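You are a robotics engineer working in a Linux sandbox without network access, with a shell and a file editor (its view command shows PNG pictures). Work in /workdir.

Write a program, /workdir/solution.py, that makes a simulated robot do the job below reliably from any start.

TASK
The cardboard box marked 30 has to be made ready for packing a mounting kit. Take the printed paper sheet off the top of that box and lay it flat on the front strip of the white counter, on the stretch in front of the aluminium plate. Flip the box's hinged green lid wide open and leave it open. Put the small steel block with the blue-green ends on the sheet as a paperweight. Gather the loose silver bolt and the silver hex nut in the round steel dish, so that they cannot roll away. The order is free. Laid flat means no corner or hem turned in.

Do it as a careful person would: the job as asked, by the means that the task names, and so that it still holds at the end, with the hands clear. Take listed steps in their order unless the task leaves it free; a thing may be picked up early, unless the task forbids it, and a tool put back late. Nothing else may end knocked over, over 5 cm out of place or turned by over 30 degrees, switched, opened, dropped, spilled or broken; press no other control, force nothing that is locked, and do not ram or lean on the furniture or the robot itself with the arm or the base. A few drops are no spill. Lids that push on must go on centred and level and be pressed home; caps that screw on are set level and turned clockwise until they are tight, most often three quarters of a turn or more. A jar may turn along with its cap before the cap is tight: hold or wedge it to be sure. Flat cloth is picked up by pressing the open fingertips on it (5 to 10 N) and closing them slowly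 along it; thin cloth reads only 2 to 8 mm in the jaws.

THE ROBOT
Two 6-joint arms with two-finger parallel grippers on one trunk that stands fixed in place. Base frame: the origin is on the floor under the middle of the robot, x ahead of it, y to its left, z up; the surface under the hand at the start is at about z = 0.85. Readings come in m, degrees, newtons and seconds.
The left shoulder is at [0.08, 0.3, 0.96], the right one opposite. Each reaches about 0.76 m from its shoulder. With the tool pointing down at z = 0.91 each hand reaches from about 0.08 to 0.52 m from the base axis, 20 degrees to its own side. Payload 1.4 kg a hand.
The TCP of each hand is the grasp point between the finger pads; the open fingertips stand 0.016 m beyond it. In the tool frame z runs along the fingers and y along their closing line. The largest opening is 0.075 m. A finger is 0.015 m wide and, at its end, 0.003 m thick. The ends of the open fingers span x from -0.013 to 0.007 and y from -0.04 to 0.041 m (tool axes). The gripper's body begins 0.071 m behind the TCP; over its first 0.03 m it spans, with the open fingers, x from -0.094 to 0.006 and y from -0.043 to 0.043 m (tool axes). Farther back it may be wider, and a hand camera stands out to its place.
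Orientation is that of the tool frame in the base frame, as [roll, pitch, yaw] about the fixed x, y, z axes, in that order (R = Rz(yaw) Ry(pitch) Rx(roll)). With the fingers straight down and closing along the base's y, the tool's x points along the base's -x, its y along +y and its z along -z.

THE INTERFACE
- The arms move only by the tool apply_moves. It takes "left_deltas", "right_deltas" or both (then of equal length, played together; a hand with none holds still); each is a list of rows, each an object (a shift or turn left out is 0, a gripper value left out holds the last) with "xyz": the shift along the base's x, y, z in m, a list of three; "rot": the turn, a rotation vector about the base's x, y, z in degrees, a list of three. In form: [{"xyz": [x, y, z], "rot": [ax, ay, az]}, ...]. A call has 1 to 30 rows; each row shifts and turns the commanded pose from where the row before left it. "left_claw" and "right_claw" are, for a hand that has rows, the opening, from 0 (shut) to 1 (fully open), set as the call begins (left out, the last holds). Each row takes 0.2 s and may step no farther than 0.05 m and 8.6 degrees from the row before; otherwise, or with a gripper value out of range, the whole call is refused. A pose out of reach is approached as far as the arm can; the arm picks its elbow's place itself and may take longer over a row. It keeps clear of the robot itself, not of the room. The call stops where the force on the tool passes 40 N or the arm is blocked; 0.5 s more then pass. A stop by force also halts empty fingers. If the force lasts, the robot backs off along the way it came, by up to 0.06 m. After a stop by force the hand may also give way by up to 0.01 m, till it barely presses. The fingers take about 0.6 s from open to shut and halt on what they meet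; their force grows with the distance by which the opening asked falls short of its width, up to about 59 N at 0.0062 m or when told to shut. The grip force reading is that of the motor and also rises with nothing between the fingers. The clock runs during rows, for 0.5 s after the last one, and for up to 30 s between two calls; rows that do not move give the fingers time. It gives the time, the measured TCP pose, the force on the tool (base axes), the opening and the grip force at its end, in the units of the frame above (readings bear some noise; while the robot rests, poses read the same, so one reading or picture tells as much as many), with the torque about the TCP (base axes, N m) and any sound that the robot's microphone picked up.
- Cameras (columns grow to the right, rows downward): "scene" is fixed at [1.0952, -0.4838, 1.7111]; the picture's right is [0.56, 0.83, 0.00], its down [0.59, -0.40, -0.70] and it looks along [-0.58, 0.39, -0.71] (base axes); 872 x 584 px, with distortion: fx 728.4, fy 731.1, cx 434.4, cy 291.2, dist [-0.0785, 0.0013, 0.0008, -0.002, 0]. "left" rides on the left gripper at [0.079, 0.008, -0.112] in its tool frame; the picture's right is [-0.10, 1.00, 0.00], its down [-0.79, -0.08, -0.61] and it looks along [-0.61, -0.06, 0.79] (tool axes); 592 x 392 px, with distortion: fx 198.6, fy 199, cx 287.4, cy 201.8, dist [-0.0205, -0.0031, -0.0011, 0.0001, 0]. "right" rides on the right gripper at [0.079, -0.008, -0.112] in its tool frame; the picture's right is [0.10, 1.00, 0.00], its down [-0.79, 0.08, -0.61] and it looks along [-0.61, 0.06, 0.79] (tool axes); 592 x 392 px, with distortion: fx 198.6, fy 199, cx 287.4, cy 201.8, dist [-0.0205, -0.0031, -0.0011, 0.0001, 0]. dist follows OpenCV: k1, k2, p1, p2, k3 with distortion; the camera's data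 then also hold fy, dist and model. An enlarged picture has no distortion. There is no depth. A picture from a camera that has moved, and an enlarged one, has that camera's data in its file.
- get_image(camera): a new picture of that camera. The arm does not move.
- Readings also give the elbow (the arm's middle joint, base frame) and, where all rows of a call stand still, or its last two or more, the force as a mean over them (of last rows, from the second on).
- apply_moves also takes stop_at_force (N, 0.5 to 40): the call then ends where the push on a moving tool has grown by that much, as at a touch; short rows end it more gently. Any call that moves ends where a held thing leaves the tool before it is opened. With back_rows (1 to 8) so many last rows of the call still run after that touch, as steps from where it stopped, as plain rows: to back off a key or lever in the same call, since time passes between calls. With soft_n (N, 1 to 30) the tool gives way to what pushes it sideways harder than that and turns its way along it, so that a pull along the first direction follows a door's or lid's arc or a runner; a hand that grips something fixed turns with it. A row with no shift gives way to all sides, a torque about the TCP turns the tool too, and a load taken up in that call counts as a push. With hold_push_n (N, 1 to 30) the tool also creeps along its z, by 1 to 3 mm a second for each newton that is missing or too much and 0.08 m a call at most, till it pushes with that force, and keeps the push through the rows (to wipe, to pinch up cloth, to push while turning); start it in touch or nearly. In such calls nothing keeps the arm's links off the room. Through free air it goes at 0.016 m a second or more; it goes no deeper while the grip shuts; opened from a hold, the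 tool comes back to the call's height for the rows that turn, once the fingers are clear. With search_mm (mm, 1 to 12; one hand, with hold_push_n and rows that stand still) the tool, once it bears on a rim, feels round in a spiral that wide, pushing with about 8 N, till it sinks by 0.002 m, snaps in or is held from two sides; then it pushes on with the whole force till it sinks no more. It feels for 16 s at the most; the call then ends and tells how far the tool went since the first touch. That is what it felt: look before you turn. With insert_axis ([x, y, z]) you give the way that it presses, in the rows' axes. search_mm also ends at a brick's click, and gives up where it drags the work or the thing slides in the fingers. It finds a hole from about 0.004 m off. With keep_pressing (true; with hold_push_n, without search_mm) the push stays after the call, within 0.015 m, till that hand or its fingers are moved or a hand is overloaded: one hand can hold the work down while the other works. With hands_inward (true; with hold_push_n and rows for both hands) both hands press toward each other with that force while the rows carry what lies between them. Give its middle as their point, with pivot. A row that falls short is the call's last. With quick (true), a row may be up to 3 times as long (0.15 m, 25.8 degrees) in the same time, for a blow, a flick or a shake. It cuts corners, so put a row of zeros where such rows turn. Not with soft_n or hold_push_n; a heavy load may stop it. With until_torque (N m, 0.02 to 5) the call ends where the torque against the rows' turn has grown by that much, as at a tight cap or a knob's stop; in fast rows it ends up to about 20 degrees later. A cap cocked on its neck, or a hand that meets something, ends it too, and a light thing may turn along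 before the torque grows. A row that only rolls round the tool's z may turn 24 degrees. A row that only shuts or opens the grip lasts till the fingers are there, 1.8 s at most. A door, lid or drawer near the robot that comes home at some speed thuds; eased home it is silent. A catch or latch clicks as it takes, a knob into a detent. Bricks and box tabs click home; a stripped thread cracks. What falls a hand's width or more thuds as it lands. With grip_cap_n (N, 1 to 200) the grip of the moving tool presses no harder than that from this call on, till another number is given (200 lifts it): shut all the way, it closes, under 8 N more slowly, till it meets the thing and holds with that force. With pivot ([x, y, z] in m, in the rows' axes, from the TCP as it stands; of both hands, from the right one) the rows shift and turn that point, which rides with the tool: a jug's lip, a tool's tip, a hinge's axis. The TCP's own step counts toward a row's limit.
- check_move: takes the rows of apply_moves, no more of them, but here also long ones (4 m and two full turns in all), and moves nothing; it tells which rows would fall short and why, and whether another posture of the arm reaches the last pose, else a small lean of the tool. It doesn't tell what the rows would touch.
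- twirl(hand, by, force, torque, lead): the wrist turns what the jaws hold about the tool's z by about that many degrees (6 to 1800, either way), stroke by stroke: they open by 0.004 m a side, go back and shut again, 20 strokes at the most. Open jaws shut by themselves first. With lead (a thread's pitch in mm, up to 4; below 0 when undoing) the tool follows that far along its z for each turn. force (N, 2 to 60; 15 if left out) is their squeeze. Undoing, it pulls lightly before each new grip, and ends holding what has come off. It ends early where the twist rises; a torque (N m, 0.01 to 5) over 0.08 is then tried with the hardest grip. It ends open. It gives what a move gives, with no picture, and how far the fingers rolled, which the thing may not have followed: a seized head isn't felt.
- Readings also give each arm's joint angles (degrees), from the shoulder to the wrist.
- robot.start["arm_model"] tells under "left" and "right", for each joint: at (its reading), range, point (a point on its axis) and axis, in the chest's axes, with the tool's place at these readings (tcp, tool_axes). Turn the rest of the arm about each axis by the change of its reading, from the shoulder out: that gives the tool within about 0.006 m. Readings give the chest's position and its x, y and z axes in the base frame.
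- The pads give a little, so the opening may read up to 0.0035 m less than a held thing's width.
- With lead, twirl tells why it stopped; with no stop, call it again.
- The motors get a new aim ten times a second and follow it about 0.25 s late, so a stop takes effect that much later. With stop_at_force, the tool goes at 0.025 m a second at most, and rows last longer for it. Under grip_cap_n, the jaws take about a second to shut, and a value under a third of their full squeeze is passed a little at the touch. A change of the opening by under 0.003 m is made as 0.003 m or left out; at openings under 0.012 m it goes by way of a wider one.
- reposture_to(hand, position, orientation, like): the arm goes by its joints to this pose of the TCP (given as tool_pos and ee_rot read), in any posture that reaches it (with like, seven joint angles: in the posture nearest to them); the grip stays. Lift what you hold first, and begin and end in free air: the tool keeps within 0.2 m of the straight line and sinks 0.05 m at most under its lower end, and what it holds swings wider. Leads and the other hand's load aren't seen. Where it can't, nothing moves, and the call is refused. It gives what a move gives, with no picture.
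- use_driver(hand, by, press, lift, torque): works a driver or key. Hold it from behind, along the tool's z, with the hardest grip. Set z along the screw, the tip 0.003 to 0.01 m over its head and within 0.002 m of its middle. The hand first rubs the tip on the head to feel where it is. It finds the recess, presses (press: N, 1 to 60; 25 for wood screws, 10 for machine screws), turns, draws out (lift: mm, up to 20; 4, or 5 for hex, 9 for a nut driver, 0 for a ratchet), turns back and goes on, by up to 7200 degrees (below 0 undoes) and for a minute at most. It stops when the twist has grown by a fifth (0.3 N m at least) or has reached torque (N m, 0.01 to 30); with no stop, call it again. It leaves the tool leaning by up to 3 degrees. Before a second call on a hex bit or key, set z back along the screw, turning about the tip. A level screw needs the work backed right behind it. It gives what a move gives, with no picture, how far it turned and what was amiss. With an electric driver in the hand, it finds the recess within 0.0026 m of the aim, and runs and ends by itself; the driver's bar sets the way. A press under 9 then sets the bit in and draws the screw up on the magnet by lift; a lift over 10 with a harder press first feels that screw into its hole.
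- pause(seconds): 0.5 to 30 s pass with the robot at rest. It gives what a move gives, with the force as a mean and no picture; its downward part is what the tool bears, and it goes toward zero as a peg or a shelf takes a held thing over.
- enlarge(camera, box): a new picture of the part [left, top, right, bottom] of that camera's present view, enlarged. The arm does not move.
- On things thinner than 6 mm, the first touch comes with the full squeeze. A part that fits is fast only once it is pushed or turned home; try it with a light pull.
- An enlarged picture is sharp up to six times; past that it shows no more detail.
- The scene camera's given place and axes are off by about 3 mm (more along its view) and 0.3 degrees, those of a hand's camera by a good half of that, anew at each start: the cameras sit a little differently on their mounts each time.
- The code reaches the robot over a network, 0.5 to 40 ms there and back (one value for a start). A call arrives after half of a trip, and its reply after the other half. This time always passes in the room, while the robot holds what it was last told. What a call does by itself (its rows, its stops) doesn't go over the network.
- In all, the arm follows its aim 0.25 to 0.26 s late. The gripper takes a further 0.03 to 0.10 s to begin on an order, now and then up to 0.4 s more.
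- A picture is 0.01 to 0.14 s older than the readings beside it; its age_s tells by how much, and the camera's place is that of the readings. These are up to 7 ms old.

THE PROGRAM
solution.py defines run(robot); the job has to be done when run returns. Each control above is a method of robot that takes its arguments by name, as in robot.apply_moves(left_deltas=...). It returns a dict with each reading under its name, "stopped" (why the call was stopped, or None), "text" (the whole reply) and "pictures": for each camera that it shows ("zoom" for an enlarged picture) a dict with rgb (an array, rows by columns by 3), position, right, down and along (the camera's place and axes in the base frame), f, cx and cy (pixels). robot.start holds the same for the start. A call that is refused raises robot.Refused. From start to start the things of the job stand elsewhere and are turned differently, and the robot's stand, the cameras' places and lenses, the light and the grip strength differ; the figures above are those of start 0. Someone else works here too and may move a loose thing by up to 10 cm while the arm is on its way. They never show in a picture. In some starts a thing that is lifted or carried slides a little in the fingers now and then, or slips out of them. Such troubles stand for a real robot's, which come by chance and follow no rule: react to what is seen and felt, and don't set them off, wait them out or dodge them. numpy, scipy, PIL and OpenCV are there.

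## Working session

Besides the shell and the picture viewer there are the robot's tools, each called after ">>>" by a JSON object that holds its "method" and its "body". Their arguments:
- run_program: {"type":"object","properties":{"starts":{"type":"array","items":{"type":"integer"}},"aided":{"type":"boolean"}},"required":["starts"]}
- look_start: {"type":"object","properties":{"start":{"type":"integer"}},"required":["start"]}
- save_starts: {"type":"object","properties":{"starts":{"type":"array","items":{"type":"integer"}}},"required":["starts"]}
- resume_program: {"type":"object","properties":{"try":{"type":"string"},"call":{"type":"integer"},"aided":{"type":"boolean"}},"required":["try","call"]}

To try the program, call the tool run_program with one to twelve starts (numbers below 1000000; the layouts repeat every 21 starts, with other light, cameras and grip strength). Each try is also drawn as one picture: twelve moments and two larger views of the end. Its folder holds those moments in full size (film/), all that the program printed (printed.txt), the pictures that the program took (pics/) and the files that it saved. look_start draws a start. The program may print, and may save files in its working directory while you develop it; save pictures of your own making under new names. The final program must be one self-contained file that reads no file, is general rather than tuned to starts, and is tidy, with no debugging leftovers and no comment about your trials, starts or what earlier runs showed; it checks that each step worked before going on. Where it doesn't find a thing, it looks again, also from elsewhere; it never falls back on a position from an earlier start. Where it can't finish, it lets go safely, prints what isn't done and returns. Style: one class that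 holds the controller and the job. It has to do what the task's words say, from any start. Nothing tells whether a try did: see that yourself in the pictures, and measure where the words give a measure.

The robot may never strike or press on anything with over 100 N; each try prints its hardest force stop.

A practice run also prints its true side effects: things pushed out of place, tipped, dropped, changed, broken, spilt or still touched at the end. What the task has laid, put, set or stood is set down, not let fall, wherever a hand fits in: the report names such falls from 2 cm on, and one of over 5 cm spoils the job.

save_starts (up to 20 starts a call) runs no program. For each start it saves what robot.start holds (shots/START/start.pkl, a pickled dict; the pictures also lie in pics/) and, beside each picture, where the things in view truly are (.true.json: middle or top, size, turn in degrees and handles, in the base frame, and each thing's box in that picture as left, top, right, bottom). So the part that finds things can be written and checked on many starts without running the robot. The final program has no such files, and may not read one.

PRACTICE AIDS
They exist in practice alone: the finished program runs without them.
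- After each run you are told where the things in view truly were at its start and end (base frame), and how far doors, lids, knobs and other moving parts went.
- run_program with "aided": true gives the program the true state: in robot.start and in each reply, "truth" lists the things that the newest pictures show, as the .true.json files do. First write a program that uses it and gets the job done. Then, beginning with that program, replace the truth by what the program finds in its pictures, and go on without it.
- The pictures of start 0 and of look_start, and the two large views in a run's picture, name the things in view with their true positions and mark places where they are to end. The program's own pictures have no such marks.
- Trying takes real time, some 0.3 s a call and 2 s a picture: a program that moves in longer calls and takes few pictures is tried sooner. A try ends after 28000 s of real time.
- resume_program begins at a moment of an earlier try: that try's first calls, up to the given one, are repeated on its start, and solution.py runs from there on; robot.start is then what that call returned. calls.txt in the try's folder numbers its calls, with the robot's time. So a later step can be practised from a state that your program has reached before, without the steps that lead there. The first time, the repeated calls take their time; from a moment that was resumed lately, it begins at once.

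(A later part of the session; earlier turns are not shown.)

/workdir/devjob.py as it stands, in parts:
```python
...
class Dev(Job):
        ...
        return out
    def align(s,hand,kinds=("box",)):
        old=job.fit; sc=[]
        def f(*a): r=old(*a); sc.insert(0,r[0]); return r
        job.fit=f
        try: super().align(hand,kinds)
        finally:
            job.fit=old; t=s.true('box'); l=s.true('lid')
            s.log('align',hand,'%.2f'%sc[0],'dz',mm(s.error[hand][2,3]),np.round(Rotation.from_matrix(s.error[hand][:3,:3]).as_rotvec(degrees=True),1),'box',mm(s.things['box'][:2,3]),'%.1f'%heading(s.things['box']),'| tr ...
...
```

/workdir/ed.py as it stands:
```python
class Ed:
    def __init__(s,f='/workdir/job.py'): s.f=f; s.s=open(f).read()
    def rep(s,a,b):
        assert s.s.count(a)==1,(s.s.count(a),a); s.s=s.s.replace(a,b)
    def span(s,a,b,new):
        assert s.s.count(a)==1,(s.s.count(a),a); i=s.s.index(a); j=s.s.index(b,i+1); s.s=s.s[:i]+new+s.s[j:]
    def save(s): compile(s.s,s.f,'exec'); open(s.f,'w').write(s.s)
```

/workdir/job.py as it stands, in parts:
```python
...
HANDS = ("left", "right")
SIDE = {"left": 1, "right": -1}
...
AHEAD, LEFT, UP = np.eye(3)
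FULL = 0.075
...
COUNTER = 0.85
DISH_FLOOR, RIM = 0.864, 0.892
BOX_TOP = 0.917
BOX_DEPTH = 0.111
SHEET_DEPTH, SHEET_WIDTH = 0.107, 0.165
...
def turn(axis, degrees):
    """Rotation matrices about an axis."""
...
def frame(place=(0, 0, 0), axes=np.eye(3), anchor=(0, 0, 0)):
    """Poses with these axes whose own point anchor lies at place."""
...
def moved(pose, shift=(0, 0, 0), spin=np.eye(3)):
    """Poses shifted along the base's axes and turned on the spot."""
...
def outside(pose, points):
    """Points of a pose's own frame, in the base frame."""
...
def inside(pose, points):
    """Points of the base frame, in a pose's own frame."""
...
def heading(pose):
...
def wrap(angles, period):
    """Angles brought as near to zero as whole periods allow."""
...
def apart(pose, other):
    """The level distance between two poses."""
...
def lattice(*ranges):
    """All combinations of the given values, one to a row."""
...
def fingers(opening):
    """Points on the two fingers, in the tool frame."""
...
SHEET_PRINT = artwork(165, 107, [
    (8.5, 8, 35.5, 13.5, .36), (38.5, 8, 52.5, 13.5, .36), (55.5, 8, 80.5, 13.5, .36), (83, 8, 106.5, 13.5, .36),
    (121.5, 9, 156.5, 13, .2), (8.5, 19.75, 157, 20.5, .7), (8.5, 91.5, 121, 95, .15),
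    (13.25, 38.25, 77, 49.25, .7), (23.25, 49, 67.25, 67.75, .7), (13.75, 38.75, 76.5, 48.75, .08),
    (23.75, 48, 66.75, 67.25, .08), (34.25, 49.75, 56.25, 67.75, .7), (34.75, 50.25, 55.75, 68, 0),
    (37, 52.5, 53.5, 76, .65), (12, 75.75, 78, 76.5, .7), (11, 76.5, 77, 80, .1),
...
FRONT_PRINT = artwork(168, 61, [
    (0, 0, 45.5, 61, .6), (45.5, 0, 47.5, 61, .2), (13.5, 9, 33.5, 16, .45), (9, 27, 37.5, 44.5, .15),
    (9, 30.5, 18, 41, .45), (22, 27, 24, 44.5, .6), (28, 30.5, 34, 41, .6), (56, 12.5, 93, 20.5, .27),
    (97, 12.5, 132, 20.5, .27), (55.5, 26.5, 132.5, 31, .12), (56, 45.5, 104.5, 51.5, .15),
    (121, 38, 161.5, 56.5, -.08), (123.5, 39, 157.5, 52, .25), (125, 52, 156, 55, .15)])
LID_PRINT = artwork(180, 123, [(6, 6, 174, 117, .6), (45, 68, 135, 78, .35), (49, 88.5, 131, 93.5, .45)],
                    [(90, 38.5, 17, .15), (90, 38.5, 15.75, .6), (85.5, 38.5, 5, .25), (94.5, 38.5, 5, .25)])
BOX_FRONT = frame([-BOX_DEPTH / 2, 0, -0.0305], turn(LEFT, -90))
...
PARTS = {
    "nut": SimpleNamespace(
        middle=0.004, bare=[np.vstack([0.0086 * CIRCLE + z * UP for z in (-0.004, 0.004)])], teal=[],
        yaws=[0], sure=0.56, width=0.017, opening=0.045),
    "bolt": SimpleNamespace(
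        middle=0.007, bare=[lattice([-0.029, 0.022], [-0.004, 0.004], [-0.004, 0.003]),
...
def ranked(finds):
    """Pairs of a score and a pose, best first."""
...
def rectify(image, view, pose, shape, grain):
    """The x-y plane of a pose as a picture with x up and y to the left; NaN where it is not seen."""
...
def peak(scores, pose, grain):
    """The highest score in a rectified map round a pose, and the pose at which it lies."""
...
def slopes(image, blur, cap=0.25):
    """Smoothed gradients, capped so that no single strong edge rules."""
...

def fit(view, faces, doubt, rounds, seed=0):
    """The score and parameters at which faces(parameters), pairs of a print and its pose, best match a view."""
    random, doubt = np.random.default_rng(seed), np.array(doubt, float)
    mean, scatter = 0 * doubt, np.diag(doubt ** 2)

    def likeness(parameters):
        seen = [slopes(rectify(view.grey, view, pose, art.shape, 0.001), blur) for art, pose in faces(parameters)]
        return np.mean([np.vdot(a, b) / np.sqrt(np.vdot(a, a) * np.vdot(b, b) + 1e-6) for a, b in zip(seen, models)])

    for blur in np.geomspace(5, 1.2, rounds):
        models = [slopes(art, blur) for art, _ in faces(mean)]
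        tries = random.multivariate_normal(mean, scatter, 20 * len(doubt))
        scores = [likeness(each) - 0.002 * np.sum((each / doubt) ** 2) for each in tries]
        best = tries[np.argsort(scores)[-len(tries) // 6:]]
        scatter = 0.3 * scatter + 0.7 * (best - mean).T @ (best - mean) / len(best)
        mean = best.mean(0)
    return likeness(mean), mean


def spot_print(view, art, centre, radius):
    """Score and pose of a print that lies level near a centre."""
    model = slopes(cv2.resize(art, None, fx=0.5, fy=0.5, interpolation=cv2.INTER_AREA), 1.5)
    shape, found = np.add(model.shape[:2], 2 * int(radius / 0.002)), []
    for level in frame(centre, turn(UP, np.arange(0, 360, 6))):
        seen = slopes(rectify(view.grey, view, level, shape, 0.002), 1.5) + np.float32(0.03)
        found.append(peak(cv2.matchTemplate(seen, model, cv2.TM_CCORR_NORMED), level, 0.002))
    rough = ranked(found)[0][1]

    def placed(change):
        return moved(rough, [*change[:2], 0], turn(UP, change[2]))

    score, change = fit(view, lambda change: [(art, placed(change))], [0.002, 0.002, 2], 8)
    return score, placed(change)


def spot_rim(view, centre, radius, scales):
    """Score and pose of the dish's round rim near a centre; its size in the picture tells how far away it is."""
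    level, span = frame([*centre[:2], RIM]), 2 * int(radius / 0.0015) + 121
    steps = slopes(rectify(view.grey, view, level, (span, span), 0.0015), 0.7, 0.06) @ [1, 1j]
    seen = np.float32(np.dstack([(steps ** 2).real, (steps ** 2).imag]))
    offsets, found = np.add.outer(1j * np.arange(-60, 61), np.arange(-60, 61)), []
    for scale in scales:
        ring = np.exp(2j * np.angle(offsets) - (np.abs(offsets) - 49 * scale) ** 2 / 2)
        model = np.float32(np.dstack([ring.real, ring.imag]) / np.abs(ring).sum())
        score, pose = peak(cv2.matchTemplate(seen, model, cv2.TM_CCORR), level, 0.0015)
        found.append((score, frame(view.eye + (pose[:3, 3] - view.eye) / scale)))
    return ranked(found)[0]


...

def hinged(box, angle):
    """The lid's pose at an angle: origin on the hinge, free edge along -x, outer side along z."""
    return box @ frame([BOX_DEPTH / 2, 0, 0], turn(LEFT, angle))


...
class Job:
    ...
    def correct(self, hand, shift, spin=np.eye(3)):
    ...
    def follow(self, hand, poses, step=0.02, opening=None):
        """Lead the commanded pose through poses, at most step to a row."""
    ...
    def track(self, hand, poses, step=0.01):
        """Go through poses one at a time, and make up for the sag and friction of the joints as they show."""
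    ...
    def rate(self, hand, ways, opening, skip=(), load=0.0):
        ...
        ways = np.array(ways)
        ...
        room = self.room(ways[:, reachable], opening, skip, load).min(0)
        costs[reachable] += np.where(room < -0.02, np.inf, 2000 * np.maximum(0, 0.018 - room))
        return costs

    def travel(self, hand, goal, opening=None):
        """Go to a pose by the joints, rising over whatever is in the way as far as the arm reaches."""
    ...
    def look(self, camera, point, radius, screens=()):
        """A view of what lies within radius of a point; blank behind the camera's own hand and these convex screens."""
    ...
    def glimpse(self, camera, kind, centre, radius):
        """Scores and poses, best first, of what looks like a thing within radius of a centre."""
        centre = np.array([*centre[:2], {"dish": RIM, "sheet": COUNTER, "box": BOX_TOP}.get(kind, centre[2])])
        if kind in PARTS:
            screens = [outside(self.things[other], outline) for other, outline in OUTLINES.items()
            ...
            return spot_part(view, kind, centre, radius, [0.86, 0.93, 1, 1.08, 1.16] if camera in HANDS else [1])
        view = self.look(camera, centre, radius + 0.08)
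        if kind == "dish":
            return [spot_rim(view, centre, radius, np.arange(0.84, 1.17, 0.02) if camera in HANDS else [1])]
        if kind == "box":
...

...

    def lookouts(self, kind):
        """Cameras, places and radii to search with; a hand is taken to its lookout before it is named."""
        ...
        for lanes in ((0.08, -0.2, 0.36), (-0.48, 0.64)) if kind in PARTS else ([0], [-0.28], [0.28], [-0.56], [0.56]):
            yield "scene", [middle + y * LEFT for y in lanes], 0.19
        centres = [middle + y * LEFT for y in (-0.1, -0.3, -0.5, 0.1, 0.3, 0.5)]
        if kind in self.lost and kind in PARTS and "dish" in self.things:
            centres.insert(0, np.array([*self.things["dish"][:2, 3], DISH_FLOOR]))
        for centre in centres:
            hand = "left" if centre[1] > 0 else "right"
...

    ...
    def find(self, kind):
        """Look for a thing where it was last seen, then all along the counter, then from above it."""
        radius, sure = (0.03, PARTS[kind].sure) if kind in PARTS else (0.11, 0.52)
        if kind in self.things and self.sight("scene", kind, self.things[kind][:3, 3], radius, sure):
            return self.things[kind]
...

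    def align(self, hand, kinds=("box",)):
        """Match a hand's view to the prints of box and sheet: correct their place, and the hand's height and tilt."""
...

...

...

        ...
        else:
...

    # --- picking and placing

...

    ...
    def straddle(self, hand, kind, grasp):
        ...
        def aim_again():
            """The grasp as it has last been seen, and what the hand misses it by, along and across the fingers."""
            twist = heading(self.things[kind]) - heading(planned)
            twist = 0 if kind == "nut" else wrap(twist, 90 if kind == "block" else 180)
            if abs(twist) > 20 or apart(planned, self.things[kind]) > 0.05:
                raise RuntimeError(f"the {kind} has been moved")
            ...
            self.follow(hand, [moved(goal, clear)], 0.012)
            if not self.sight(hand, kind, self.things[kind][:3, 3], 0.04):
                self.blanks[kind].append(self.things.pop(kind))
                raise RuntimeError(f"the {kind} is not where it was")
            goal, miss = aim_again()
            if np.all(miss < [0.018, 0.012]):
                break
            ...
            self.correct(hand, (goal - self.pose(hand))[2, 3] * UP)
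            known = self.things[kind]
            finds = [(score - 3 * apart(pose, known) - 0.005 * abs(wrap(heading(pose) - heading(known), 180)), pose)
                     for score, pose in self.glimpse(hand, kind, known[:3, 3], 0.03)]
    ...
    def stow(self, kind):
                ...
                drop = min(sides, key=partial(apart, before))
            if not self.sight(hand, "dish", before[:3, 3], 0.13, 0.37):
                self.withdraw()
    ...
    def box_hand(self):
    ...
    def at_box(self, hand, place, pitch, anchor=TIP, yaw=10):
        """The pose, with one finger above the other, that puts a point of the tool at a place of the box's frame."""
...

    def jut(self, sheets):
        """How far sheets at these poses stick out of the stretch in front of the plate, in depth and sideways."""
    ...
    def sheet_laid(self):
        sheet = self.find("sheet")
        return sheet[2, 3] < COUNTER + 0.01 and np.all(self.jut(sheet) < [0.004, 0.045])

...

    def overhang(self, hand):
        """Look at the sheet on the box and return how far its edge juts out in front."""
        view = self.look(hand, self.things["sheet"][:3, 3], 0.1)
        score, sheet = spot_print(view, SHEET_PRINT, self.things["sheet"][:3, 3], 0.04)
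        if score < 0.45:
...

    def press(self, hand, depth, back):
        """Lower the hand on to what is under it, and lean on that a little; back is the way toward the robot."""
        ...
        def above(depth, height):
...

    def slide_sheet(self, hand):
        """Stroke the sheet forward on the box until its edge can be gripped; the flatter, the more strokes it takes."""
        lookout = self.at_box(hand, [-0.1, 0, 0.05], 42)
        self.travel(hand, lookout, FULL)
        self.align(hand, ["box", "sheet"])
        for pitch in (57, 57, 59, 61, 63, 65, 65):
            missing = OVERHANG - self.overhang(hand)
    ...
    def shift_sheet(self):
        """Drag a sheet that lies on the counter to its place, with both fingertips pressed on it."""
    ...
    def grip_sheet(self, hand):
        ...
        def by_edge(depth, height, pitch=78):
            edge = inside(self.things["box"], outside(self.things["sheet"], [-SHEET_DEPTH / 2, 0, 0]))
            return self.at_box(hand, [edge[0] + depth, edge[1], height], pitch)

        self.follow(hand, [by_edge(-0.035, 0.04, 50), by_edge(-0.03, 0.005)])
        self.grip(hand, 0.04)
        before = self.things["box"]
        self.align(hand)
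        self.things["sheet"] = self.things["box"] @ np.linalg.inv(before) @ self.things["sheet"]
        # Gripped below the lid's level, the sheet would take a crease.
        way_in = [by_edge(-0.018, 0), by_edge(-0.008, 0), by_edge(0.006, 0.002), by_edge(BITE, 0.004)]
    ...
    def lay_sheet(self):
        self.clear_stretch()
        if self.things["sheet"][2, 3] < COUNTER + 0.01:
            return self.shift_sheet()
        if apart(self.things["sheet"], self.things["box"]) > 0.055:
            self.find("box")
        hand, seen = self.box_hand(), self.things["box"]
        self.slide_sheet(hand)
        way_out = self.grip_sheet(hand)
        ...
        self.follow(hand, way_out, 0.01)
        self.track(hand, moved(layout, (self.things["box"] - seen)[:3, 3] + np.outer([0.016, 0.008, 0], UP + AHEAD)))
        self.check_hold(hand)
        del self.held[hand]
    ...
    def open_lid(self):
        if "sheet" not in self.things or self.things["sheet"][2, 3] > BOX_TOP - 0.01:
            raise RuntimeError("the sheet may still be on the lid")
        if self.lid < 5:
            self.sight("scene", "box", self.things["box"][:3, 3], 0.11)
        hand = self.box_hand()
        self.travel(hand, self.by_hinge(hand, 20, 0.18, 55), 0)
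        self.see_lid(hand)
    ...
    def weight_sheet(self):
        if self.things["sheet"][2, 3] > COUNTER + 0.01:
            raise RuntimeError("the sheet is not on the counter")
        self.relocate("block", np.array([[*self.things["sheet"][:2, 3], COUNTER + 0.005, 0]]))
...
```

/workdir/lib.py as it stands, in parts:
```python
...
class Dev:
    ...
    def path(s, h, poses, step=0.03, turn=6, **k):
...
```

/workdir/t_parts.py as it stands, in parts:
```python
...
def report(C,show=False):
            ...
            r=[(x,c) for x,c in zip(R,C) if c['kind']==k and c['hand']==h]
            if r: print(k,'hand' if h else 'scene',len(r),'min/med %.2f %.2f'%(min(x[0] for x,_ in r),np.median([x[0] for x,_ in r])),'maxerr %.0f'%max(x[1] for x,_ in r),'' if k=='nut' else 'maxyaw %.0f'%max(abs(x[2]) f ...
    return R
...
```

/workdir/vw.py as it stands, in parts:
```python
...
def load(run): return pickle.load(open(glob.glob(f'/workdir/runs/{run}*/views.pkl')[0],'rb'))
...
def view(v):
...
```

View /workdir/tmp/a.png

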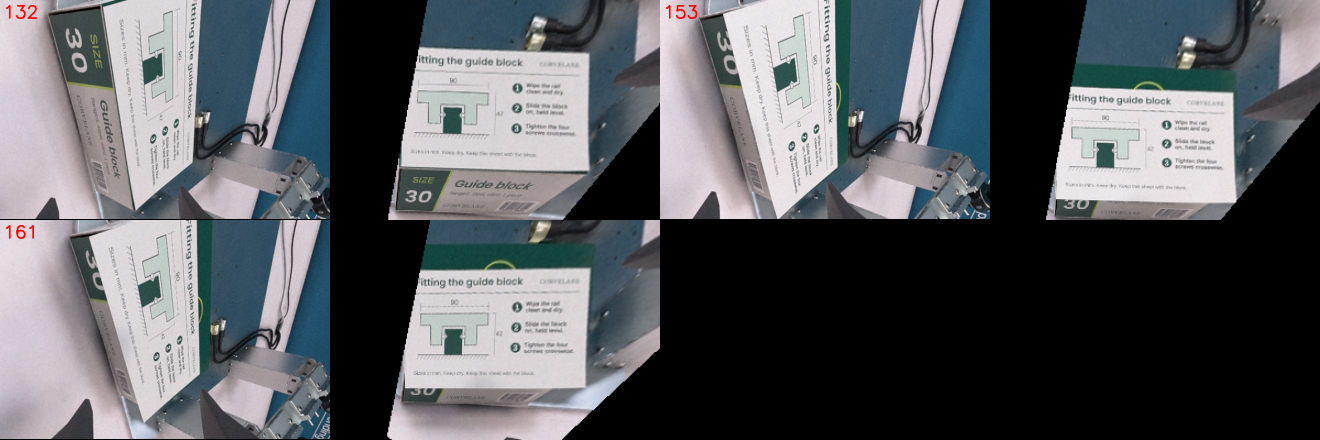

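```bash
cd /workdir && nproc && cat > t_over.py <<'EOF'
from vw import *
import os,sys
from multiprocessing import Pool
def job_(a):
    run,v=a; w=view(v); T=v['things']; t=v['truth']
    if not t['sheet'] or not t['box']: return None
    true=(t['box']['centre'][0]-.0565)-(t['sheet']['centre'][0]-.0535)
    oh=lambda p:-BOX_DEPTH/2-inside(T['box'],outside(p,[-SHEET_DEPTH/2,0,0]))[0]
    s,p=spot_print(w,SHEET_PRINT,T['sheet'][:3,3],0.04); out=[true,s,oh(p)-true]
    pose=v['pose']
    for doubt in ([.006,.004,2,.005,1e-3,1e-3],[.006,.004,2,.005,1.5,1.5]):
        def ch(q): return moved(p,[q[0],q[1],0],turn(UP,q[2]))
        def faces(q): return [(SHEET_PRINT,pose@np.linalg.inv(moved(pose,q[3]*UP,turn(AHEAD,q[4])@turn(LEFT,q[5])))@ch(q))]
        s,q=fit(w,faces,doubt,14); out+=[s,oh(ch(q))-true,q[3]]
    return run,v['n'],out
if __name__=='__main__':
    cv2.setNumThreads(1)
    A=[(os.path.basename(d),v) for d in sorted(glob.glob('runs/03[159]*')) if os.path.exists(d+'/views.pkl') for v in pickle.load(open(d+'/views.pkl','rb')) if 'overhang' in v['who']]
    R=[r for r in Pool(4).map(job_,A) if r]
    for run,n,o in R:
        if o[0]>.005: print(run,n,'true %2.0f | %.2f %+3.0f | %.2f %+3.0f z%+3.0f | %.2f %+3.0f z%+3.0f'%(o[0]*1e3,o[1],o[2]*1e3,o[3],o[4]*1e3,o[5]*1e3,o[6],o[7]*1e3,o[8]*1e3))
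    O=np.array([o for _,_,o in R if o[0]>.005]); print(O.mean(0).round(4),O.std(0).round(4))
EOF
OMP_NUM_THREADS=1 python3 t_over.py
```

```text
2
031_start10 119 true 19 | 0.85  +1 | 0.85  +2 z -0 | 0.87  +3 z -3
031_start10 138 true 28 | 0.85  +2 | 0.86  +3 z -1 | 0.87  +3 z -3
031_start12 188 true 21 | 0.87  +2 | 0.87  +2 z -0 | 0.87  +2 z -2
031_start12 207 true 37 | 0.86  +3 | 0.87  +3 z -1 | 0.87  +4 z -3
031_start14 116 true 20 | 0.85  +2 | 0.86  +1 z +1 | 0.87  +2 z -3
031_start14 133 true 35 | 0.83  -0 | 0.87  +1 z -2 | 0.87  +2 z -4
031_start8 139 true 19 | 0.60  +6 | 0.85  +1 z +5 | 0.87  +2 z +1
031_start8 156 true 25 | 0.68  +7 | 0.86  +3 z +4 | 0.88  +4 z +0
035_start24 123 true 16 | 0.86  +0 | 0.87  +1 z -1 | 0.87  +1 z -2
035_start24 143 true 33 | 0.83  +2 | 0.88  +4 z -2 | 0.88  +4 z -3
035_start25 128 true 20 | 0.85  +0 | 0.87  +2 z -1 | 0.87  +2 z -2
035_start25 146 true 32 | 0.85  +2 | 0.88  +3 z -1 | 0.88  +3 z -3
035_start28 123 true 18 | 0.84  +0 | 0.86  +1 z -1 | 0.87  +2 z -4
035_start28 143 true 35 | 0.83  +1 | 0.86  +2 z -2 | 0.87  +3 z -4
035_start30 116 true 18 | 0.85  +2 | 0.86  +1 z +1 | 0.87  +2 z -2
035_start30 135 true 35 | 0.86  +4 | 0.86  +4 z +0 | 0.87  +4 z -2
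035_start32 123 true 21 | 0.87  +2 | 0.87  +2 z -0 | 0.87  +2 z -1
035_start32 141 true 30 | 0.81  +6 | 0.88  +4 z +2 | 0.88  +4 z +1
035_start36 120 true 18 | 0.83  +4 | 0.85  +3 z +1 | 0.87  +4 z -3
035_start36 139 true 28 | 0.83  +2 | 0.86  +4 z -2 | 0.88  +5 z -4
039_start42 161 true 17 | 0.87  +1 | 0.87  +1 z +0 | 0.87  +1 z -2
039_start42 181 true 36 | 0.85  +1 | 0.87  +2 z -1 | 0.87  +3 z -2
039_start45 153 true 19 | 0.43 +12 | 0.82  +3 z +9 | 0.87  +5 z +1
039_start45 161 true 19 | 0.82 +13 | 0.82 +12 z +0 | 0.87 +11 z +6
039_start46 140 true 20 | 0.87  +2 | 0.87  +2 z -0 | 0.87  +2 z -2
039_start46 157 true 32 | 0.85  +3 | 0.87  +4 z -1 | 0.87  +4 z -2
039_start47 126 true 19 | 0.85  +1 | 0.85  +2 z -1 | 0.86  +2 z -3
039_start47 145 true 31 | 0.85  +1 | 0.86  +2 z -1 | 0.87  +3 z -3
039_start49 123 true 17 | 0.67  +5 | 0.85  +1 z +3 | 0.87  +2 z -1
039_start49 142 true 31 | 0.83  +5 | 0.86  +3 z +2 | 0.88  +4 z -1
039_start50 114 true 20 | 0.87  +1 | 0.87  +2 z -1 | 0.88  +2 z -2
039_start50 133 true 33 | 0.86  +1 | 0.88  +2 z -1 | 0.88  +2 z -2
039_start51 129 true 20 | 0.85  +3 | 0.86  +2 z +1 | 0.87  +3 z -2
039_start51 147 true 33 | 0.85  +2 | 0.85  +3 z -1 | 0.87  +3 z -3
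039_start52 116 true 20 | 0.76  +4 | 0.84  +2 z +2 | 0.87  +3 z -2
039_start52 134 true 27 | 0.61  +8 | 0.83  +3 z +5 | 0.87  +5 z -0
039_start53 126 true 22 | 0.87  +1 | 0.87  +1 z -1 | 0.88  +1 z -2
039_start53 144 true 34 | 0.86  +2 | 0.88  +3 z -1 | 0.88  +3 z -2
[ 2.520e-02  8.128e-01  3.000e-03  8.606e-01  2.600e-03  3.000e-04
  8.723e-01  3.100e-03 -1.800e-03] [0.0068 0.0926 0.0029 0.0138 0.0019 0.0022 0.004  0.0017 0.0018]
```

```bash
cd /workdir && cat > tmp/e3.py <<'EOF'
from ed import Ed
e=Ed()
e.span('def spot_print(','''def spot_rim''','''def spot_print(view, art, planes, radii, sway):
    """Score and pose of a print within radii of the origin of one of some planes, or by about a share sway off it."""
    model = slopes(cv2.resize(art, None, fx=0.5, fy=0.5, interpolation=cv2.INTER_AREA), 1.5)
    shape, found = model.shape[:2] + 2 * np.int32(np.divide(radii, 0.002)), []
    for plane in planes:
        seen = slopes(rectify(view.grey, view, plane, shape, 0.002), 1.5) + np.float32(0.03)
        found.append(peak(cv2.matchTemplate(seen, model, cv2.TM_CCORR_NORMED), plane, 0.002))
    rough = ranked(found)[0][1]
    directions = np.column_stack([rough[:3, :2], rough[:3, 3] - view.eye])

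    def placed(change):
        return moved(rough, directions @ change[:3], turn(UP, change[3]))

    score, change = fit(view, lambda change: [(art, placed(change))], [0.002, 0.002, sway, 2], 10)
    return score, placed(change)


def spot_top(view, art, centre, radius, sway):
    """Score and pose of a print that lies level near a centre."""
    score, pose = spot_print(view, art, frame(centre, turn(UP, np.arange(0, 360, 6))), radius, sway)
    return score, moved(pose, (centre[2] - pose[2, 3]) * UP)


def spot_front(view, centre, radius, sway):
    """Score and pose of the box near a centre, by the print on its front."""
    depths, yaws = lattice(np.arange(-radius, radius + 0.005, 0.01), range(-24, 25, 6)).T
    fronts = frame(centre + np.outer(depths, AHEAD), turn(UP, yaws)) @ BOX_FRONT
    score, front = spot_print(view, FRONT_PRINT, fronts, (0.024, radius), sway)
    box = front @ np.linalg.inv(BOX_FRONT)
    return score, moved(box, (BOX_TOP - box[2, 3]) * UP)


''')
e.save()
EOF
PYTHONPATH=. python3 tmp/e3.py && cat > t_front.py <<'EOF'
from vw import *
import time
for v in load('039_start48')[:45]:
    if v['camera']=='scene' or v['search']<.1: continue
    w=view(v); t0=time.time(); c=np.array([*v['centre'][:2],BOX_TOP])
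    s,p=spot_front(w,c,.13,.04); t1=time.time(); s2,p2=spot_top(w,SHEET_PRINT,c,.13,.04)
    print(v['n'],v['camera'],c[:2],'front %.2f'%s,p[:3,3].round(3),'%.0f'%heading(p),'%.1fs'%(t1-t0),'top %.2f'%s2,p2[:3,3].round(3),'%.0f %.1fs'%(heading(p2),time.time()-t1))
EOF
python3 t_front.py
cat > t_al.py <<'EOF'
from vw import *
import os
from multiprocessing import Pool
def job_(a):
    run,v,v2=a; w=view(v); T=v['things']; pose=v['pose']; front=T['box']@BOX_FRONT; out=[]
    for kinds in (['box','sheet'],['box']):
        prints=[(FRONT_PRINT,front) if k=='box' else (SHEET_PRINT,T[k]) for k in kinds]
        def changes(q):
            x,y,yaw,z,roll,pitch=q
            return moved(front,[x,y,0],turn(UP,yaw))@np.linalg.inv(front), z*UP, turn(AHEAD,roll)@turn(LEFT,pitch)
        def faces(q):
            slide,*error=changes(q); warp=pose@np.linalg.inv(moved(pose,*error))@slide
            return [(a,warp@f) for a,f in prints]
        s,q=fit(w,faces,[.012,.012,3,.008,2,2],24); out.append([s,*(q*[1e3,1e3,1,1e3,1,1])])
    return run,v['n'],np.array(out)
if __name__=='__main__':
    cv2.setNumThreads(1)
    A=[(os.path.basename(d),v,None) for d in sorted(glob.glob('runs/03[159]*')) if os.path.exists(d+'/views.pkl') for v in pickle.load(open(d+'/views.pkl','rb')) if 'align' in v['who'] and 'slide_sheet' in v['who']]
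    R=Pool(2).map(job_,A); np.set_printoptions(precision=1,suppress=True,linewidth=200)
    for run,n,o in R: print(run,n,'%.2f %.2f'%(o[0,0],o[1,0]),o[0,1:],o[1,1:]-o[0,1:])
EOF
OMP_NUM_THREADS=1 python3 t_al.py
```

```text
20 right [ 0.65 -0.1 ] front 0.71 [0.662 0.057 0.917] 2 0.8s top 0.16 [ 0.727 -0.08   0.917] 109 0.8s
23 right [ 0.65 -0.3 ] front 0.38 [ 0.693 -0.171  0.917] -22 0.8s top 0.21 [ 0.766 -0.18   0.917] -79 0.8s
26 right [ 0.65 -0.5 ] front 0.24 [ 0.524 -0.618  0.917] -1 0.8s top 0.18 [ 0.522 -0.539  0.917] 178 0.8s
32 left [0.65 0.1 ] front 0.71 [0.657 0.033 0.917] -1 0.8s top 0.26 [0.646 0.102 0.917] -174 0.8s
36 left [0.65 0.3 ] front 0.33 [0.564 0.293 0.917] -4 0.8s top 0.22 [0.771 0.375 0.917] 178 0.8s
40 left [0.65 0.5 ] front 0.32 [0.562 0.377 0.917] -5 0.8s top 0.24 [0.746 0.383 0.917] 175 0.8s
60 right [ 0.65 -0.1 ] front 0.69 [0.661 0.056 0.917] 1 0.8s top 0.12 [0.567 0.036 0.917] 88 0.8s
63 right [ 0.65 -0.3 ] front 0.37 [ 0.691 -0.173  0.917] -22 0.8s top 0.12 [ 0.49  -0.307  0.917] 46 0.8s
66 right [ 0.65 -0.5 ] front 0.16 [ 0.616 -0.597  0.917] 8 0.8s top 0.18 [ 0.522 -0.539  0.917] 178 0.9s
031_start10 97 0.82 0.80 [ 7.  -2.  -1.6 13.3 -0.4 -2.1] [-0.1  0.1 -0.2  0.4  0.1  0.1]
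031_start12 166 0.80 0.80 [10.5 -5.6  0.4  6.7  0.5 -1.2] [ 0.3  0.3 -0.5  0.5  0.3 -0.1]
031_start14 96 0.77 0.81 [  4.  -16.5  -0.4   0.7   0.5   1.3] [ 0.1  0.3 -0.5  0.3  0.4 -0. ]
031_start8 118 0.82 0.79 [-0.1 -5.2 -0.9  6.5  0.3 -0.6] [ 1.1 -0.3  0.1  0.5 -0.3 -0.4]
035_start24 102 0.79 0.78 [ 6.5 -0.1 -2.1  5.1 -2.5 -1.3] [ 0.5  0.1 -0.4 -0.4  0.1 -0.3]
035_start25 106 0.80 0.78 [ 9.1 -6.2 -1.8  6.4  0.1 -0.9] [ 0.9  0.2 -0.3  0.2  0.2 -0.3]
035_start28 101 0.81 0.80 [ 5.5 -3.6 -0.  11.3 -3.3 -1.6] [ 0.2  0.5 -0.4  0.4  0.4  0. ]
035_start30 98 0.81 0.80 [ 1.   3.4  2.  -5.3 -0.4  3. ] [ 0.8  0.1 -0.   0.1  0.  -0.4]
035_start32 100 0.79 0.77 [ 8.5 -2.2 -0.2  3.3 -0.1 -0.4] [ 0.6 -0.  -0.2 -0.3  0.1 -0.4]
035_start36 98 0.78 0.80 [14.8  4.5 -0.5 14.4 -0.5 -3.3] [-0.3  0.6 -0.5  0.1  0.4  0.1]
039_start42 140 0.81 0.79 [ 6.9 -0.9  0.2 -0.9  0.3  0.5] [ 0.6  0.2 -0.3  0.1  0.2 -0.3]
039_start45 131 0.81 0.80 [12.4 -2.  -2.3  9.2 -2.4 -1.4] [ 0.1  0.2 -0.2 -0.   0.1 -0.1]
039_start45 160 0.42 0.27 [ 7.7 -0.4 -0.9 -0.7 -3.9 -3.5] [-7.5  1.  -1.6  8.3  3.4  3.9]
039_start46 120 0.81 0.79 [ 2.4 -6.9 -1.9  9.4  0.  -1. ] [ 0.5  0.2 -0.2 -0.2  0.1 -0.3]
039_start47 104 0.82 0.80 [11.9  1.1 -2.2  3.9 -2.1 -0.1] [ 0.2  0.1 -0.2  0.2  0.1 -0. ]
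039_start49 102 0.81 0.80 [ 8.4  1.8 -0.1 11.2 -3.  -1.8] [ 0.   0.1 -0.3  0.   0.2 -0.1]
039_start50 93 0.82 0.79 [14.3 -1.4 -0.3  6.9  0.1 -0.6] [-0.  -0.1 -0.1 -0.2 -0.  -0.1]
039_start51 108 0.80 0.79 [ 5.4 13.4  1.6 -6.5  0.   3. ] [ 0.6 -0.2 -0.2 -0.6  0.1 -0.5]
039_start52 94 0.82 0.81 [ 14.  -10.   -1.3  13.9  -0.7  -2.2] [-0.4  0.4 -0.3  0.6  0.3  0.2]
039_start53 105 0.81 0.79 [ 1.9 -8.7 -0.5  7.7 -0.2 -0.7] [ 0.6  0.1 -0.2  0.2  0.2 -0.2]
```

```bash
cd /workdir && cat > tmp/e4.py <<'EOF'
from ed import Ed
e=Ed()
e.rep('''        centre = np.array([*centre[:2], {"dish": RIM, "sheet": COUNTER, "box": BOX_TOP}.get(kind, centre[2])])
''','''        centre = np.array([*centre[:2], {"dish": RIM, "box": BOX_TOP}.get(kind, centre[2])])
''')
e.span('''        view = self.look(camera, centre, radius + 0.08)
''','''    def lookouts''','''        view, sway = self.look(camera, centre, radius + 0.08), 0.04 if camera in HANDS else 1e-4
        if kind == "dish":
            return [spot_rim(view, centre, radius, np.arange(0.84, 1.17, 0.02) if camera in HANDS else [1])]
        if kind == "sheet":
            levels = COUNTER + 0.001, BOX_TOP + 0.001
            return ranked(spot_top(view, SHEET_PRINT, [*centre[:2], z], radius, sway) for z in levels)
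        if camera in HANDS:
            return [spot_front(view, centre, radius, sway)]
        return ranked(spot_top(view, art, centre, radius, sway) for art in (SHEET_PRINT, LID_PRINT))

    def sight(self, camera, kind, radius, least=0.45):
        """Look for a thing within radius of its last place; note where it is and tell whether it was seen."""
        known = self.things[kind]
        finds = self.glimpse(camera, kind, known[:3, 3], radius)
        if kind in PARTS and camera in HANDS:
            finds = [(score - 3 * apart(pose, known) - 0.005 * abs(twist_of(kind, pose, known)), pose)
                     for score, pose in finds]
        score, self.things[kind] = ranked([(least, known), *finds])[0]
        for part in filter(self.in_dish, PARTS if kind == "dish" else ()):
            self.things[part] = moved(self.things[part], (self.things[kind] - known)[:3, 3] * [1, 1, 0])
        return score > least

''')
e.rep('''            yield "scene", [middle + y * LEFT for y in lanes], 0.19
''','''            yield "scene", [middle + y * LEFT for y in lanes], 0.19
        if kind == "sheet":
            self.travel(self.box_hand(), self.over_box(), FULL)
            yield self.box_hand(), [self.things["box"][:3, 3]], 0.06
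''')
e.rep('''self.sight("scene", kind, self.things[kind][:3, 3], radius, sure)''','''self.sight("scene", kind, radius, sure)''')
e.span('''    def align(self''','''    # --- picking and placing''','''    def align(self, hand):
        """Match a hand's view to the print on the box's front: correct the box's place, the hand's height and tilt."""
        pose, front = self.pose(hand), self.things["box"] @ BOX_FRONT
        view = self.look(hand, outside(self.things["box"], [-0.05, 0.015 * SIDE[hand], -0.02]), 0.11)

        def changes(parameters):
            x, y, yaw, z, roll, pitch = parameters
            return moved(front, [x, y, 0], turn(UP, yaw)), z * UP, turn(AHEAD, roll) @ turn(LEFT, pitch)

        def placed(parameters):
            face, *error = changes(parameters)
            return pose @ np.linalg.inv(moved(pose, *error)) @ face

        for seed in range(4):
            score, parameters = fit(view, FRONT_PRINT, placed, [0.012, 0.012, 3, 0.008, 2, 2], 24, seed)
            if score > 0.45 - 0.03 * seed:
                break
        else:
            self.sight(hand, "box", 0.11, 0.52)
            raise RuntimeError("the box is not where it was")
        face, *error = changes(parameters)
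        self.correct(hand, *error)
        for kind in ["box", "sheet"] if self.sheet_on_box() else ["box"]:
            self.things[kind] = face @ np.linalg.inv(front) @ self.things[kind]

''')
e.span('def fit(','''def spot_print''','''def fit(view, art, placed, doubt, rounds, seed=0):
    """The score and parameters at which a print, in the pose placed(parameters), best matches a view."""
    random, doubt = np.random.default_rng(seed), np.array(doubt, float)
    mean, scatter = 0 * doubt, np.diag(doubt ** 2)

    def likeness(parameters):
        seen = slopes(rectify(view.grey, view, placed(parameters), art.shape, 0.001), blur)
        return np.vdot(seen, model) / np.sqrt(np.vdot(seen, seen) * np.vdot(model, model) + 1e-6)

    for blur in np.geomspace(5, 1.2, rounds):
        model = slopes(art, blur)
        tries = random.multivariate_normal(mean, scatter, 20 * len(doubt))
        scores = [likeness(each) - 0.002 * np.sum((each / doubt) ** 2) for each in tries]
        best = tries[np.argsort(scores)[-len(tries) // 6:]]
        scatter = 0.3 * scatter + 0.7 * (best - mean).T @ (best - mean) / len(best)
        mean = best.mean(0)
    return likeness(mean), mean


''')
e.rep("fit(view, lambda change: [(art, placed(change))], [0.002, 0.002, sway, 2], 10)","fit(view, art, placed, [0.002, 0.002, sway, 2], 10)")
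e.rep('''def hinged(box, angle):''','''def twist_of(kind, pose, other):
    """How far a part is turned from the other pose, as far as that matters to the fingers."""
    return 0 if kind == "nut" else wrap(heading(pose) - heading(other), 90 if kind == "block" else 180)


def hinged(box, angle):''')
e.rep('''            twist = heading(self.things[kind]) - heading(planned)
            twist = 0 if kind == "nut" else wrap(twist, 90 if kind == "block" else 180)
''','''            twist = twist_of(kind, self.things[kind], planned)
''')
e.rep('''            if not self.sight(hand, kind, self.things[kind][:3, 3], 0.04):
                self.blanks''','''            if not self.sight(hand, kind, 0.04, 0.37):
                self.blanks''')
e.span('''            known = self.things[kind]
            finds = [(score - 3''','''            goal, miss = aim_again()
            if np.all(miss < [0.004''','''            self.sight(hand, kind, 0.03, 0.53)
''')
e.rep('''self.sight(hand, "dish", before[:3, 3], 0.13, 0.37)''','''self.sight(hand, "dish", 0.13, 0.37)''')
e.rep('''        if not self.sight(hand, kind, self.things[kind][:3, 3], 0.04):
            del self''','''        if not self.sight(hand, kind, 0.04, 0.37):
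            del self''')
e.rep('''self.sight("scene", "box", self.things["box"][:3, 3], 0.11)''','''self.sight("scene", "box", 0.11)''')
e.rep("np.where(room < -0.02, np.inf,","np.where(room < -0.07, np.inf,")
e.rep('''    def jut(self''','''    def over_box(self):
        """The pose from which a hand sees both the front and the top of the box."""
        return self.at_box(self.box_hand(), [-0.1, 0, 0.05], 42)

    def sheet_on_box(self):
        return "sheet" in self.things and self.things["sheet"][2, 3] > BOX_TOP - 0.01

    def jut(self''')
e.rep('''        return sheet[2, 3] < COUNTER + 0.01 and np.all''','''        return not self.sheet_on_box() and np.all''')
e.span('''        view = self.look(hand, self.things["sheet"][:3, 3], 0.1)
''','''    def press(''','''        if not (self.sight(hand, "sheet", 0.04) and self.sheet_on_box()):
            raise RuntimeError("the sheet is not where it was")
        return -BOX_DEPTH / 2 - self.sheet_edge()[0]

''')
e.rep('''    def overhang(self, hand):''','''    def sheet_edge(self):
        """The middle of the sheet's front edge, in the box's frame."""
        return inside(self.things["box"], outside(self.things["sheet"], [-SHEET_DEPTH / 2, 0, 0]))

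    def overhang(self, hand):''')
e.rep('''        lookout = self.at_box(hand, [-0.1, 0, 0.05], 42)
        self.travel(hand, lookout, FULL)
        self.align(hand, ["box", "sheet"])
''','''        lookout = self.over_box()
        self.travel(hand, lookout, FULL)
        try:
            self.align(hand)
        except RuntimeError:
            # A sheet that already juts out hides the box's front from above.
            self.follow(hand, [self.at_box(hand, [-0.13, 0, 0.04], 50), self.at_box(hand, [-0.13, 0, 0.005], 78)])
            self.align(hand)
            self.follow(hand, [self.at_box(hand, [-0.13, 0, 0.05], 50), lookout])
''')
e.rep('''            edge = inside(self.things["box"], outside(self.things["sheet"], [-SHEET_DEPTH / 2, 0, 0]))
            return self.at_box(hand, [edge[0] + depth, edge[1], height], pitch)
''','''            x, y, _ = self.sheet_edge()
            return self.at_box(hand, [x + depth, y, height], pitch)
''')
e.rep('''        before = self.things["box"]
        self.align(hand)
        self.things["sheet"] = self.things["box"] @ np.linalg.inv(before) @ self.things["sheet"]
''','''        self.align(hand)
''')
e.rep('''        if self.things["sheet"][2, 3] < COUNTER + 0.01:
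            return self.shift_sheet()''','''        if not self.sheet_on_box():
            return self.shift_sheet()''')
e.rep('''        hand, seen = self.box_hand(), self.things["box"]
''','''        hand = self.box_hand()
''')
e.rep('''        self.track(hand, moved(layout, (self.things["box"] - seen)[:3, 3] + np.outer([0.016, 0.008, 0], UP + AHEAD)))
''','''        error = np.clip((self.things["box"] - self.bench)[:3, 3], -0.02, 0.02)
        self.track(hand, moved(layout, error + np.outer([0.016, 0.008, 0], UP + AHEAD)))
''')
e.rep('''        if "sheet" not in self.things or self.things["sheet"][2, 3] > BOX_TOP - 0.01:''','''        if "sheet" not in self.things or self.sheet_on_box():''')
e.rep('''        if self.things["sheet"][2, 3] > COUNTER + 0.01:
            raise RuntimeError("the sheet is not on the counter")''','''        if self.sheet_on_box():
            raise RuntimeError("the sheet is not on the counter")''')
e.save()
d=Ed('/workdir/devjob.py')
d.rep('def align(s,hand,kinds=("box",)):','def align(s,hand):'); d.rep('super().align(hand,kinds)','super().align(hand)'); d.save()
EOF
PYTHONPATH=. python3 tmp/e4.py && awk 'length>120{print FILENAME":"FNR": "length": "$0}' job.py; grep -n 'sight(' job.py; grep -n 'things\["box"\]\|things.pop\|del self.things' job.py
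```

```text
575:    def sight(self, camera, kind, radius, least=0.45):
622:        if kind in self.things and self.sight("scene", kind, radius, sure):
658:            self.sight(hand, "box", 0.11, 0.52)
722:            if not self.sight(hand, kind, 0.04, 0.37):
732:            self.sight(hand, kind, 0.03, 0.53)
835:            if not self.sight(hand, "dish", 0.13, 0.37):
847:        if not self.sight(hand, kind, 0.04, 0.37):
910:        if not (self.sight(hand, "sheet", 0.04) and self.sheet_on_box()):
1078:            self.sight("scene", "box", 0.11)
595:            yield self.box_hand(), [self.things["box"][:3, 3]], 0.06
624:        self.things.pop(kind, None)
642:        pose, front = self.pose(hand), self.things["box"] @ BOX_FRONT
643:        view = self.look(hand, outside(self.things["box"], [-0.05, 0.015 * SIDE[hand], -0.02]), 0.11)
723:                self.blanks[kind].append(self.things.pop(kind))
848:            del self.things[kind]
854:        return "left" if self.things["box"][1, 3] > 0 else "right"
858:        return self.things["box"] @ frame(np.array(place), attitude(-yaw * SIDE[hand], pitch, 90 * SIDE[hand]), anchor)
891:        skew = heading(self.things["sheet"]) - heading(self.things["box"])
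906:        return inside(self.things["box"], outside(self.things["sheet"], [-SHEET_DEPTH / 2, 0, 0]))
926:        box, opening = self.things["box"], 0.057 / np.sin(np.radians(pitch))
1021:        if apart(self.things["sheet"], self.things["box"]) > 0.055:
1028:        error = np.clip((self.things["box"] - self.bench)[:3, 3], -0.02, 0.02)
1048:        self.lid = lid_angle(self.look(hand, outside(self.things["box"], [0.02, 0, 0.03]), 0.2), self.things["box"])
1056:        push, inward = min(0.006 + 0.002 * self.catches, 0.01), self.things["box"][:3, 0]
```

```bash
cd /workdir && cat > tmp/e5.py <<'EOF'
from ed import Ed
e=Ed()
e.rep('''        if apart(self.things["sheet"], self.things["box"]) > 0.055:
            self.find("box")
''','''        if apart(self.things["sheet"], self.things["box"]) > 0.06:
            self.things["box"] = self.things["sheet"]
''')
e.save()
EOF
PYTHONPATH=. python3 tmp/e5.py; cat t_parts.py; cat tmp/t_stat.py; ls runs | tr '\n' ' '
```

```text
import sys,dev,job,glob,pickle
from vw import *
from devjob import NAMES,mm
def cases(runs=None,old=True):
    C=[]
    if old:
      for n,D,T in dev.datasets():
        for k in PARTS:
            t=T[NAMES[k]]
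            for tag in ('z_','hz_'):
                v,h=D[tag+NAMES[k]]; P=lens(v); hid=np.zeros(v['rgb'].shape[:2],np.uint8)
                if h:
                    pose=frame(np.array(h[1][0]),np.array(h[1][1]))
                    for piece in (*fingers(h[3]),PALM):
                        pad=(outside(pose,piece)[:,None]+.003*lattice(*[(-1,1)]*3)).reshape(-1,3); cv2.fillConvexPoly(hid,cv2.convexHull(np.int32(project(P,pad))),1)
                C.append(dict(id=f'{n}{tag}',kind=k,hand=bool(h),rgb=v['rgb'],P=P,hid=hid>0,centre=np.array([*t['centre'][:2],COUNTER]),r=.04 if h else .015,t=t))
    for f in sorted(glob.glob('runs/*/views.pkl')):
        run=f.split('/')[1]
        if runs and run[:3] not in runs: continue
        for v in pickle.load(open(f,'rb')):
            k=v.get('kind')
            if k in PARTS and v['truth'][k] and v['search']<.1 and np.hypot(*(np.array(v['truth'][k]['centre'][:2])-v['centre'][:2]))<v['search']+.005 and v['centre'][2]<.86:
                im=rgb(v); hid=np.unpackbits(v['hidden'])[:im.shape[0]*im.shape[1]].reshape(im.shape[:2])>0
                C.append(dict(id=f"{run[:3]}s{run.split('start')[1]}#{v['n']}",kind=k,hand=v['camera']!='scene',rgb=im,P=v['projection'],hid=hid,centre=np.array(v['centre']),r=v['search'],t=v['truth'][k]))
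    return C
def run(c):
    out=spot_part(develop(c['rgb'],c['P'],c['hid']),c['kind'],c['centre'],c['r'],[0.86,0.93,1,1.08,1.16] if c['hand'] else [1])
    if not out: return 0,99,99,None
    s,p=out[0]; return s,1000*np.hypot(*(p[:2,3]-c['t']['centre'][:2])),(heading(p)-c['t']['yaw']+90)%180-90,p
def overlay(c,p):
    im=c['rgb'].copy(); part=PARTS[c['kind']]
    if p is not None:
        for piece in part.bare+part.teal: cv2.polylines(im,[cv2.convexHull(np.int32(project(c['P'],outside(p,piece+part.middle*UP))))],True,(255,0,0),1)
    return im
def report(C,show=False):
    R=[run(c) for c in C]
    for k in PARTS:
        for h in (False,True):
            r=[(x,c) for x,c in zip(R,C) if c['kind']==k and c['hand']==h]
            if r: print(k,'hand' if h else 'scene',len(r),'min/med %.2f %.2f'%(min(x[0] for x,_ in r),np.median([x[0] for x,_ in r])),'maxerr %.0f'%max(x[1] for x,_ in r),'' if k=='nut' else 'maxyaw %.0f'%max(abs(x[2]) for x,_ in r),[(c['id'],round(float(x[0]),2)) for x,c in sorted(r,key=lambda e:e[0][0])[:3]] if show else '')
    return R
if __name__=='__main__':
    C=cases(['017','022'])
    for job.SHARP,job.FLOOR in ((3,16),(3,10),(5,16),(5,24),(50,16)):
        print(job.SHARP,job.FLOOR); report(C)
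import re,glob,sys,numpy as np,collections
S=collections.defaultdict(list)
for f in sorted(glob.glob('/workdir/runs/0[2-9]*/log.txt')):
    if int(f.split('/')[-2][:3])<int(sys.argv[1]): continue
    for l in open(f):
        m=re.match(r'#(\d+) glimpse (\w+) (\w+) ([\d.]+) (.*)\| true \(\'\[(.*)\]\'',l)
        if not m: continue
        t=np.array(m[6].split(),float)
        for c in m[5].split(';')[:1]:
            mm=re.match(r'\s*([\d.]+) \[(.*)\]',c)
            if not mm: continue
            p=np.array(mm[2].split(),float); ok=np.linalg.norm((p-t)[:2])<22
            S[(m[3],'scene' if m[2]=='scene' else 'hand','wide' if float(m[4])>.15 else 'close',ok)].append(float(mm[1]))
for k in sorted(S):
    v=np.array(S[k]); print(k,len(v),np.percentile(v,[0,10,50,90,100]).round(2))
002_start0 003_start0 004_start0 005_start0 006_start0 007_start0 008_start0 009_start0 010_start0 011_start0 012_start0 013_start0 014_start10 014_start18 014_start8 015_start14 015_start29 015_start3 015_start5 015_start9 016_start0 017_start0 018_start0 019_start0 020_start0 021_start0 022_start0 023_start10 023_start5 023_start6 023_start8 024_start10 024_start16 024_start5 024_start8 025_start8 026_start8 027_start8 028_start16 028_start8 029_start10 029_start12 029_start16 029_start8 030_start16 031_start10 031_start12 031_start14 031_start8 032_start14 033_start14 034_start14 035_start24 035_start25 035_start28 035_start30 035_start32 035_start36 036_start36 037_start38 039_start42 039_start45 039_start46 039_start47 039_start48 039_start49 039_start50 039_start51 039_start52 039_start53 
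```

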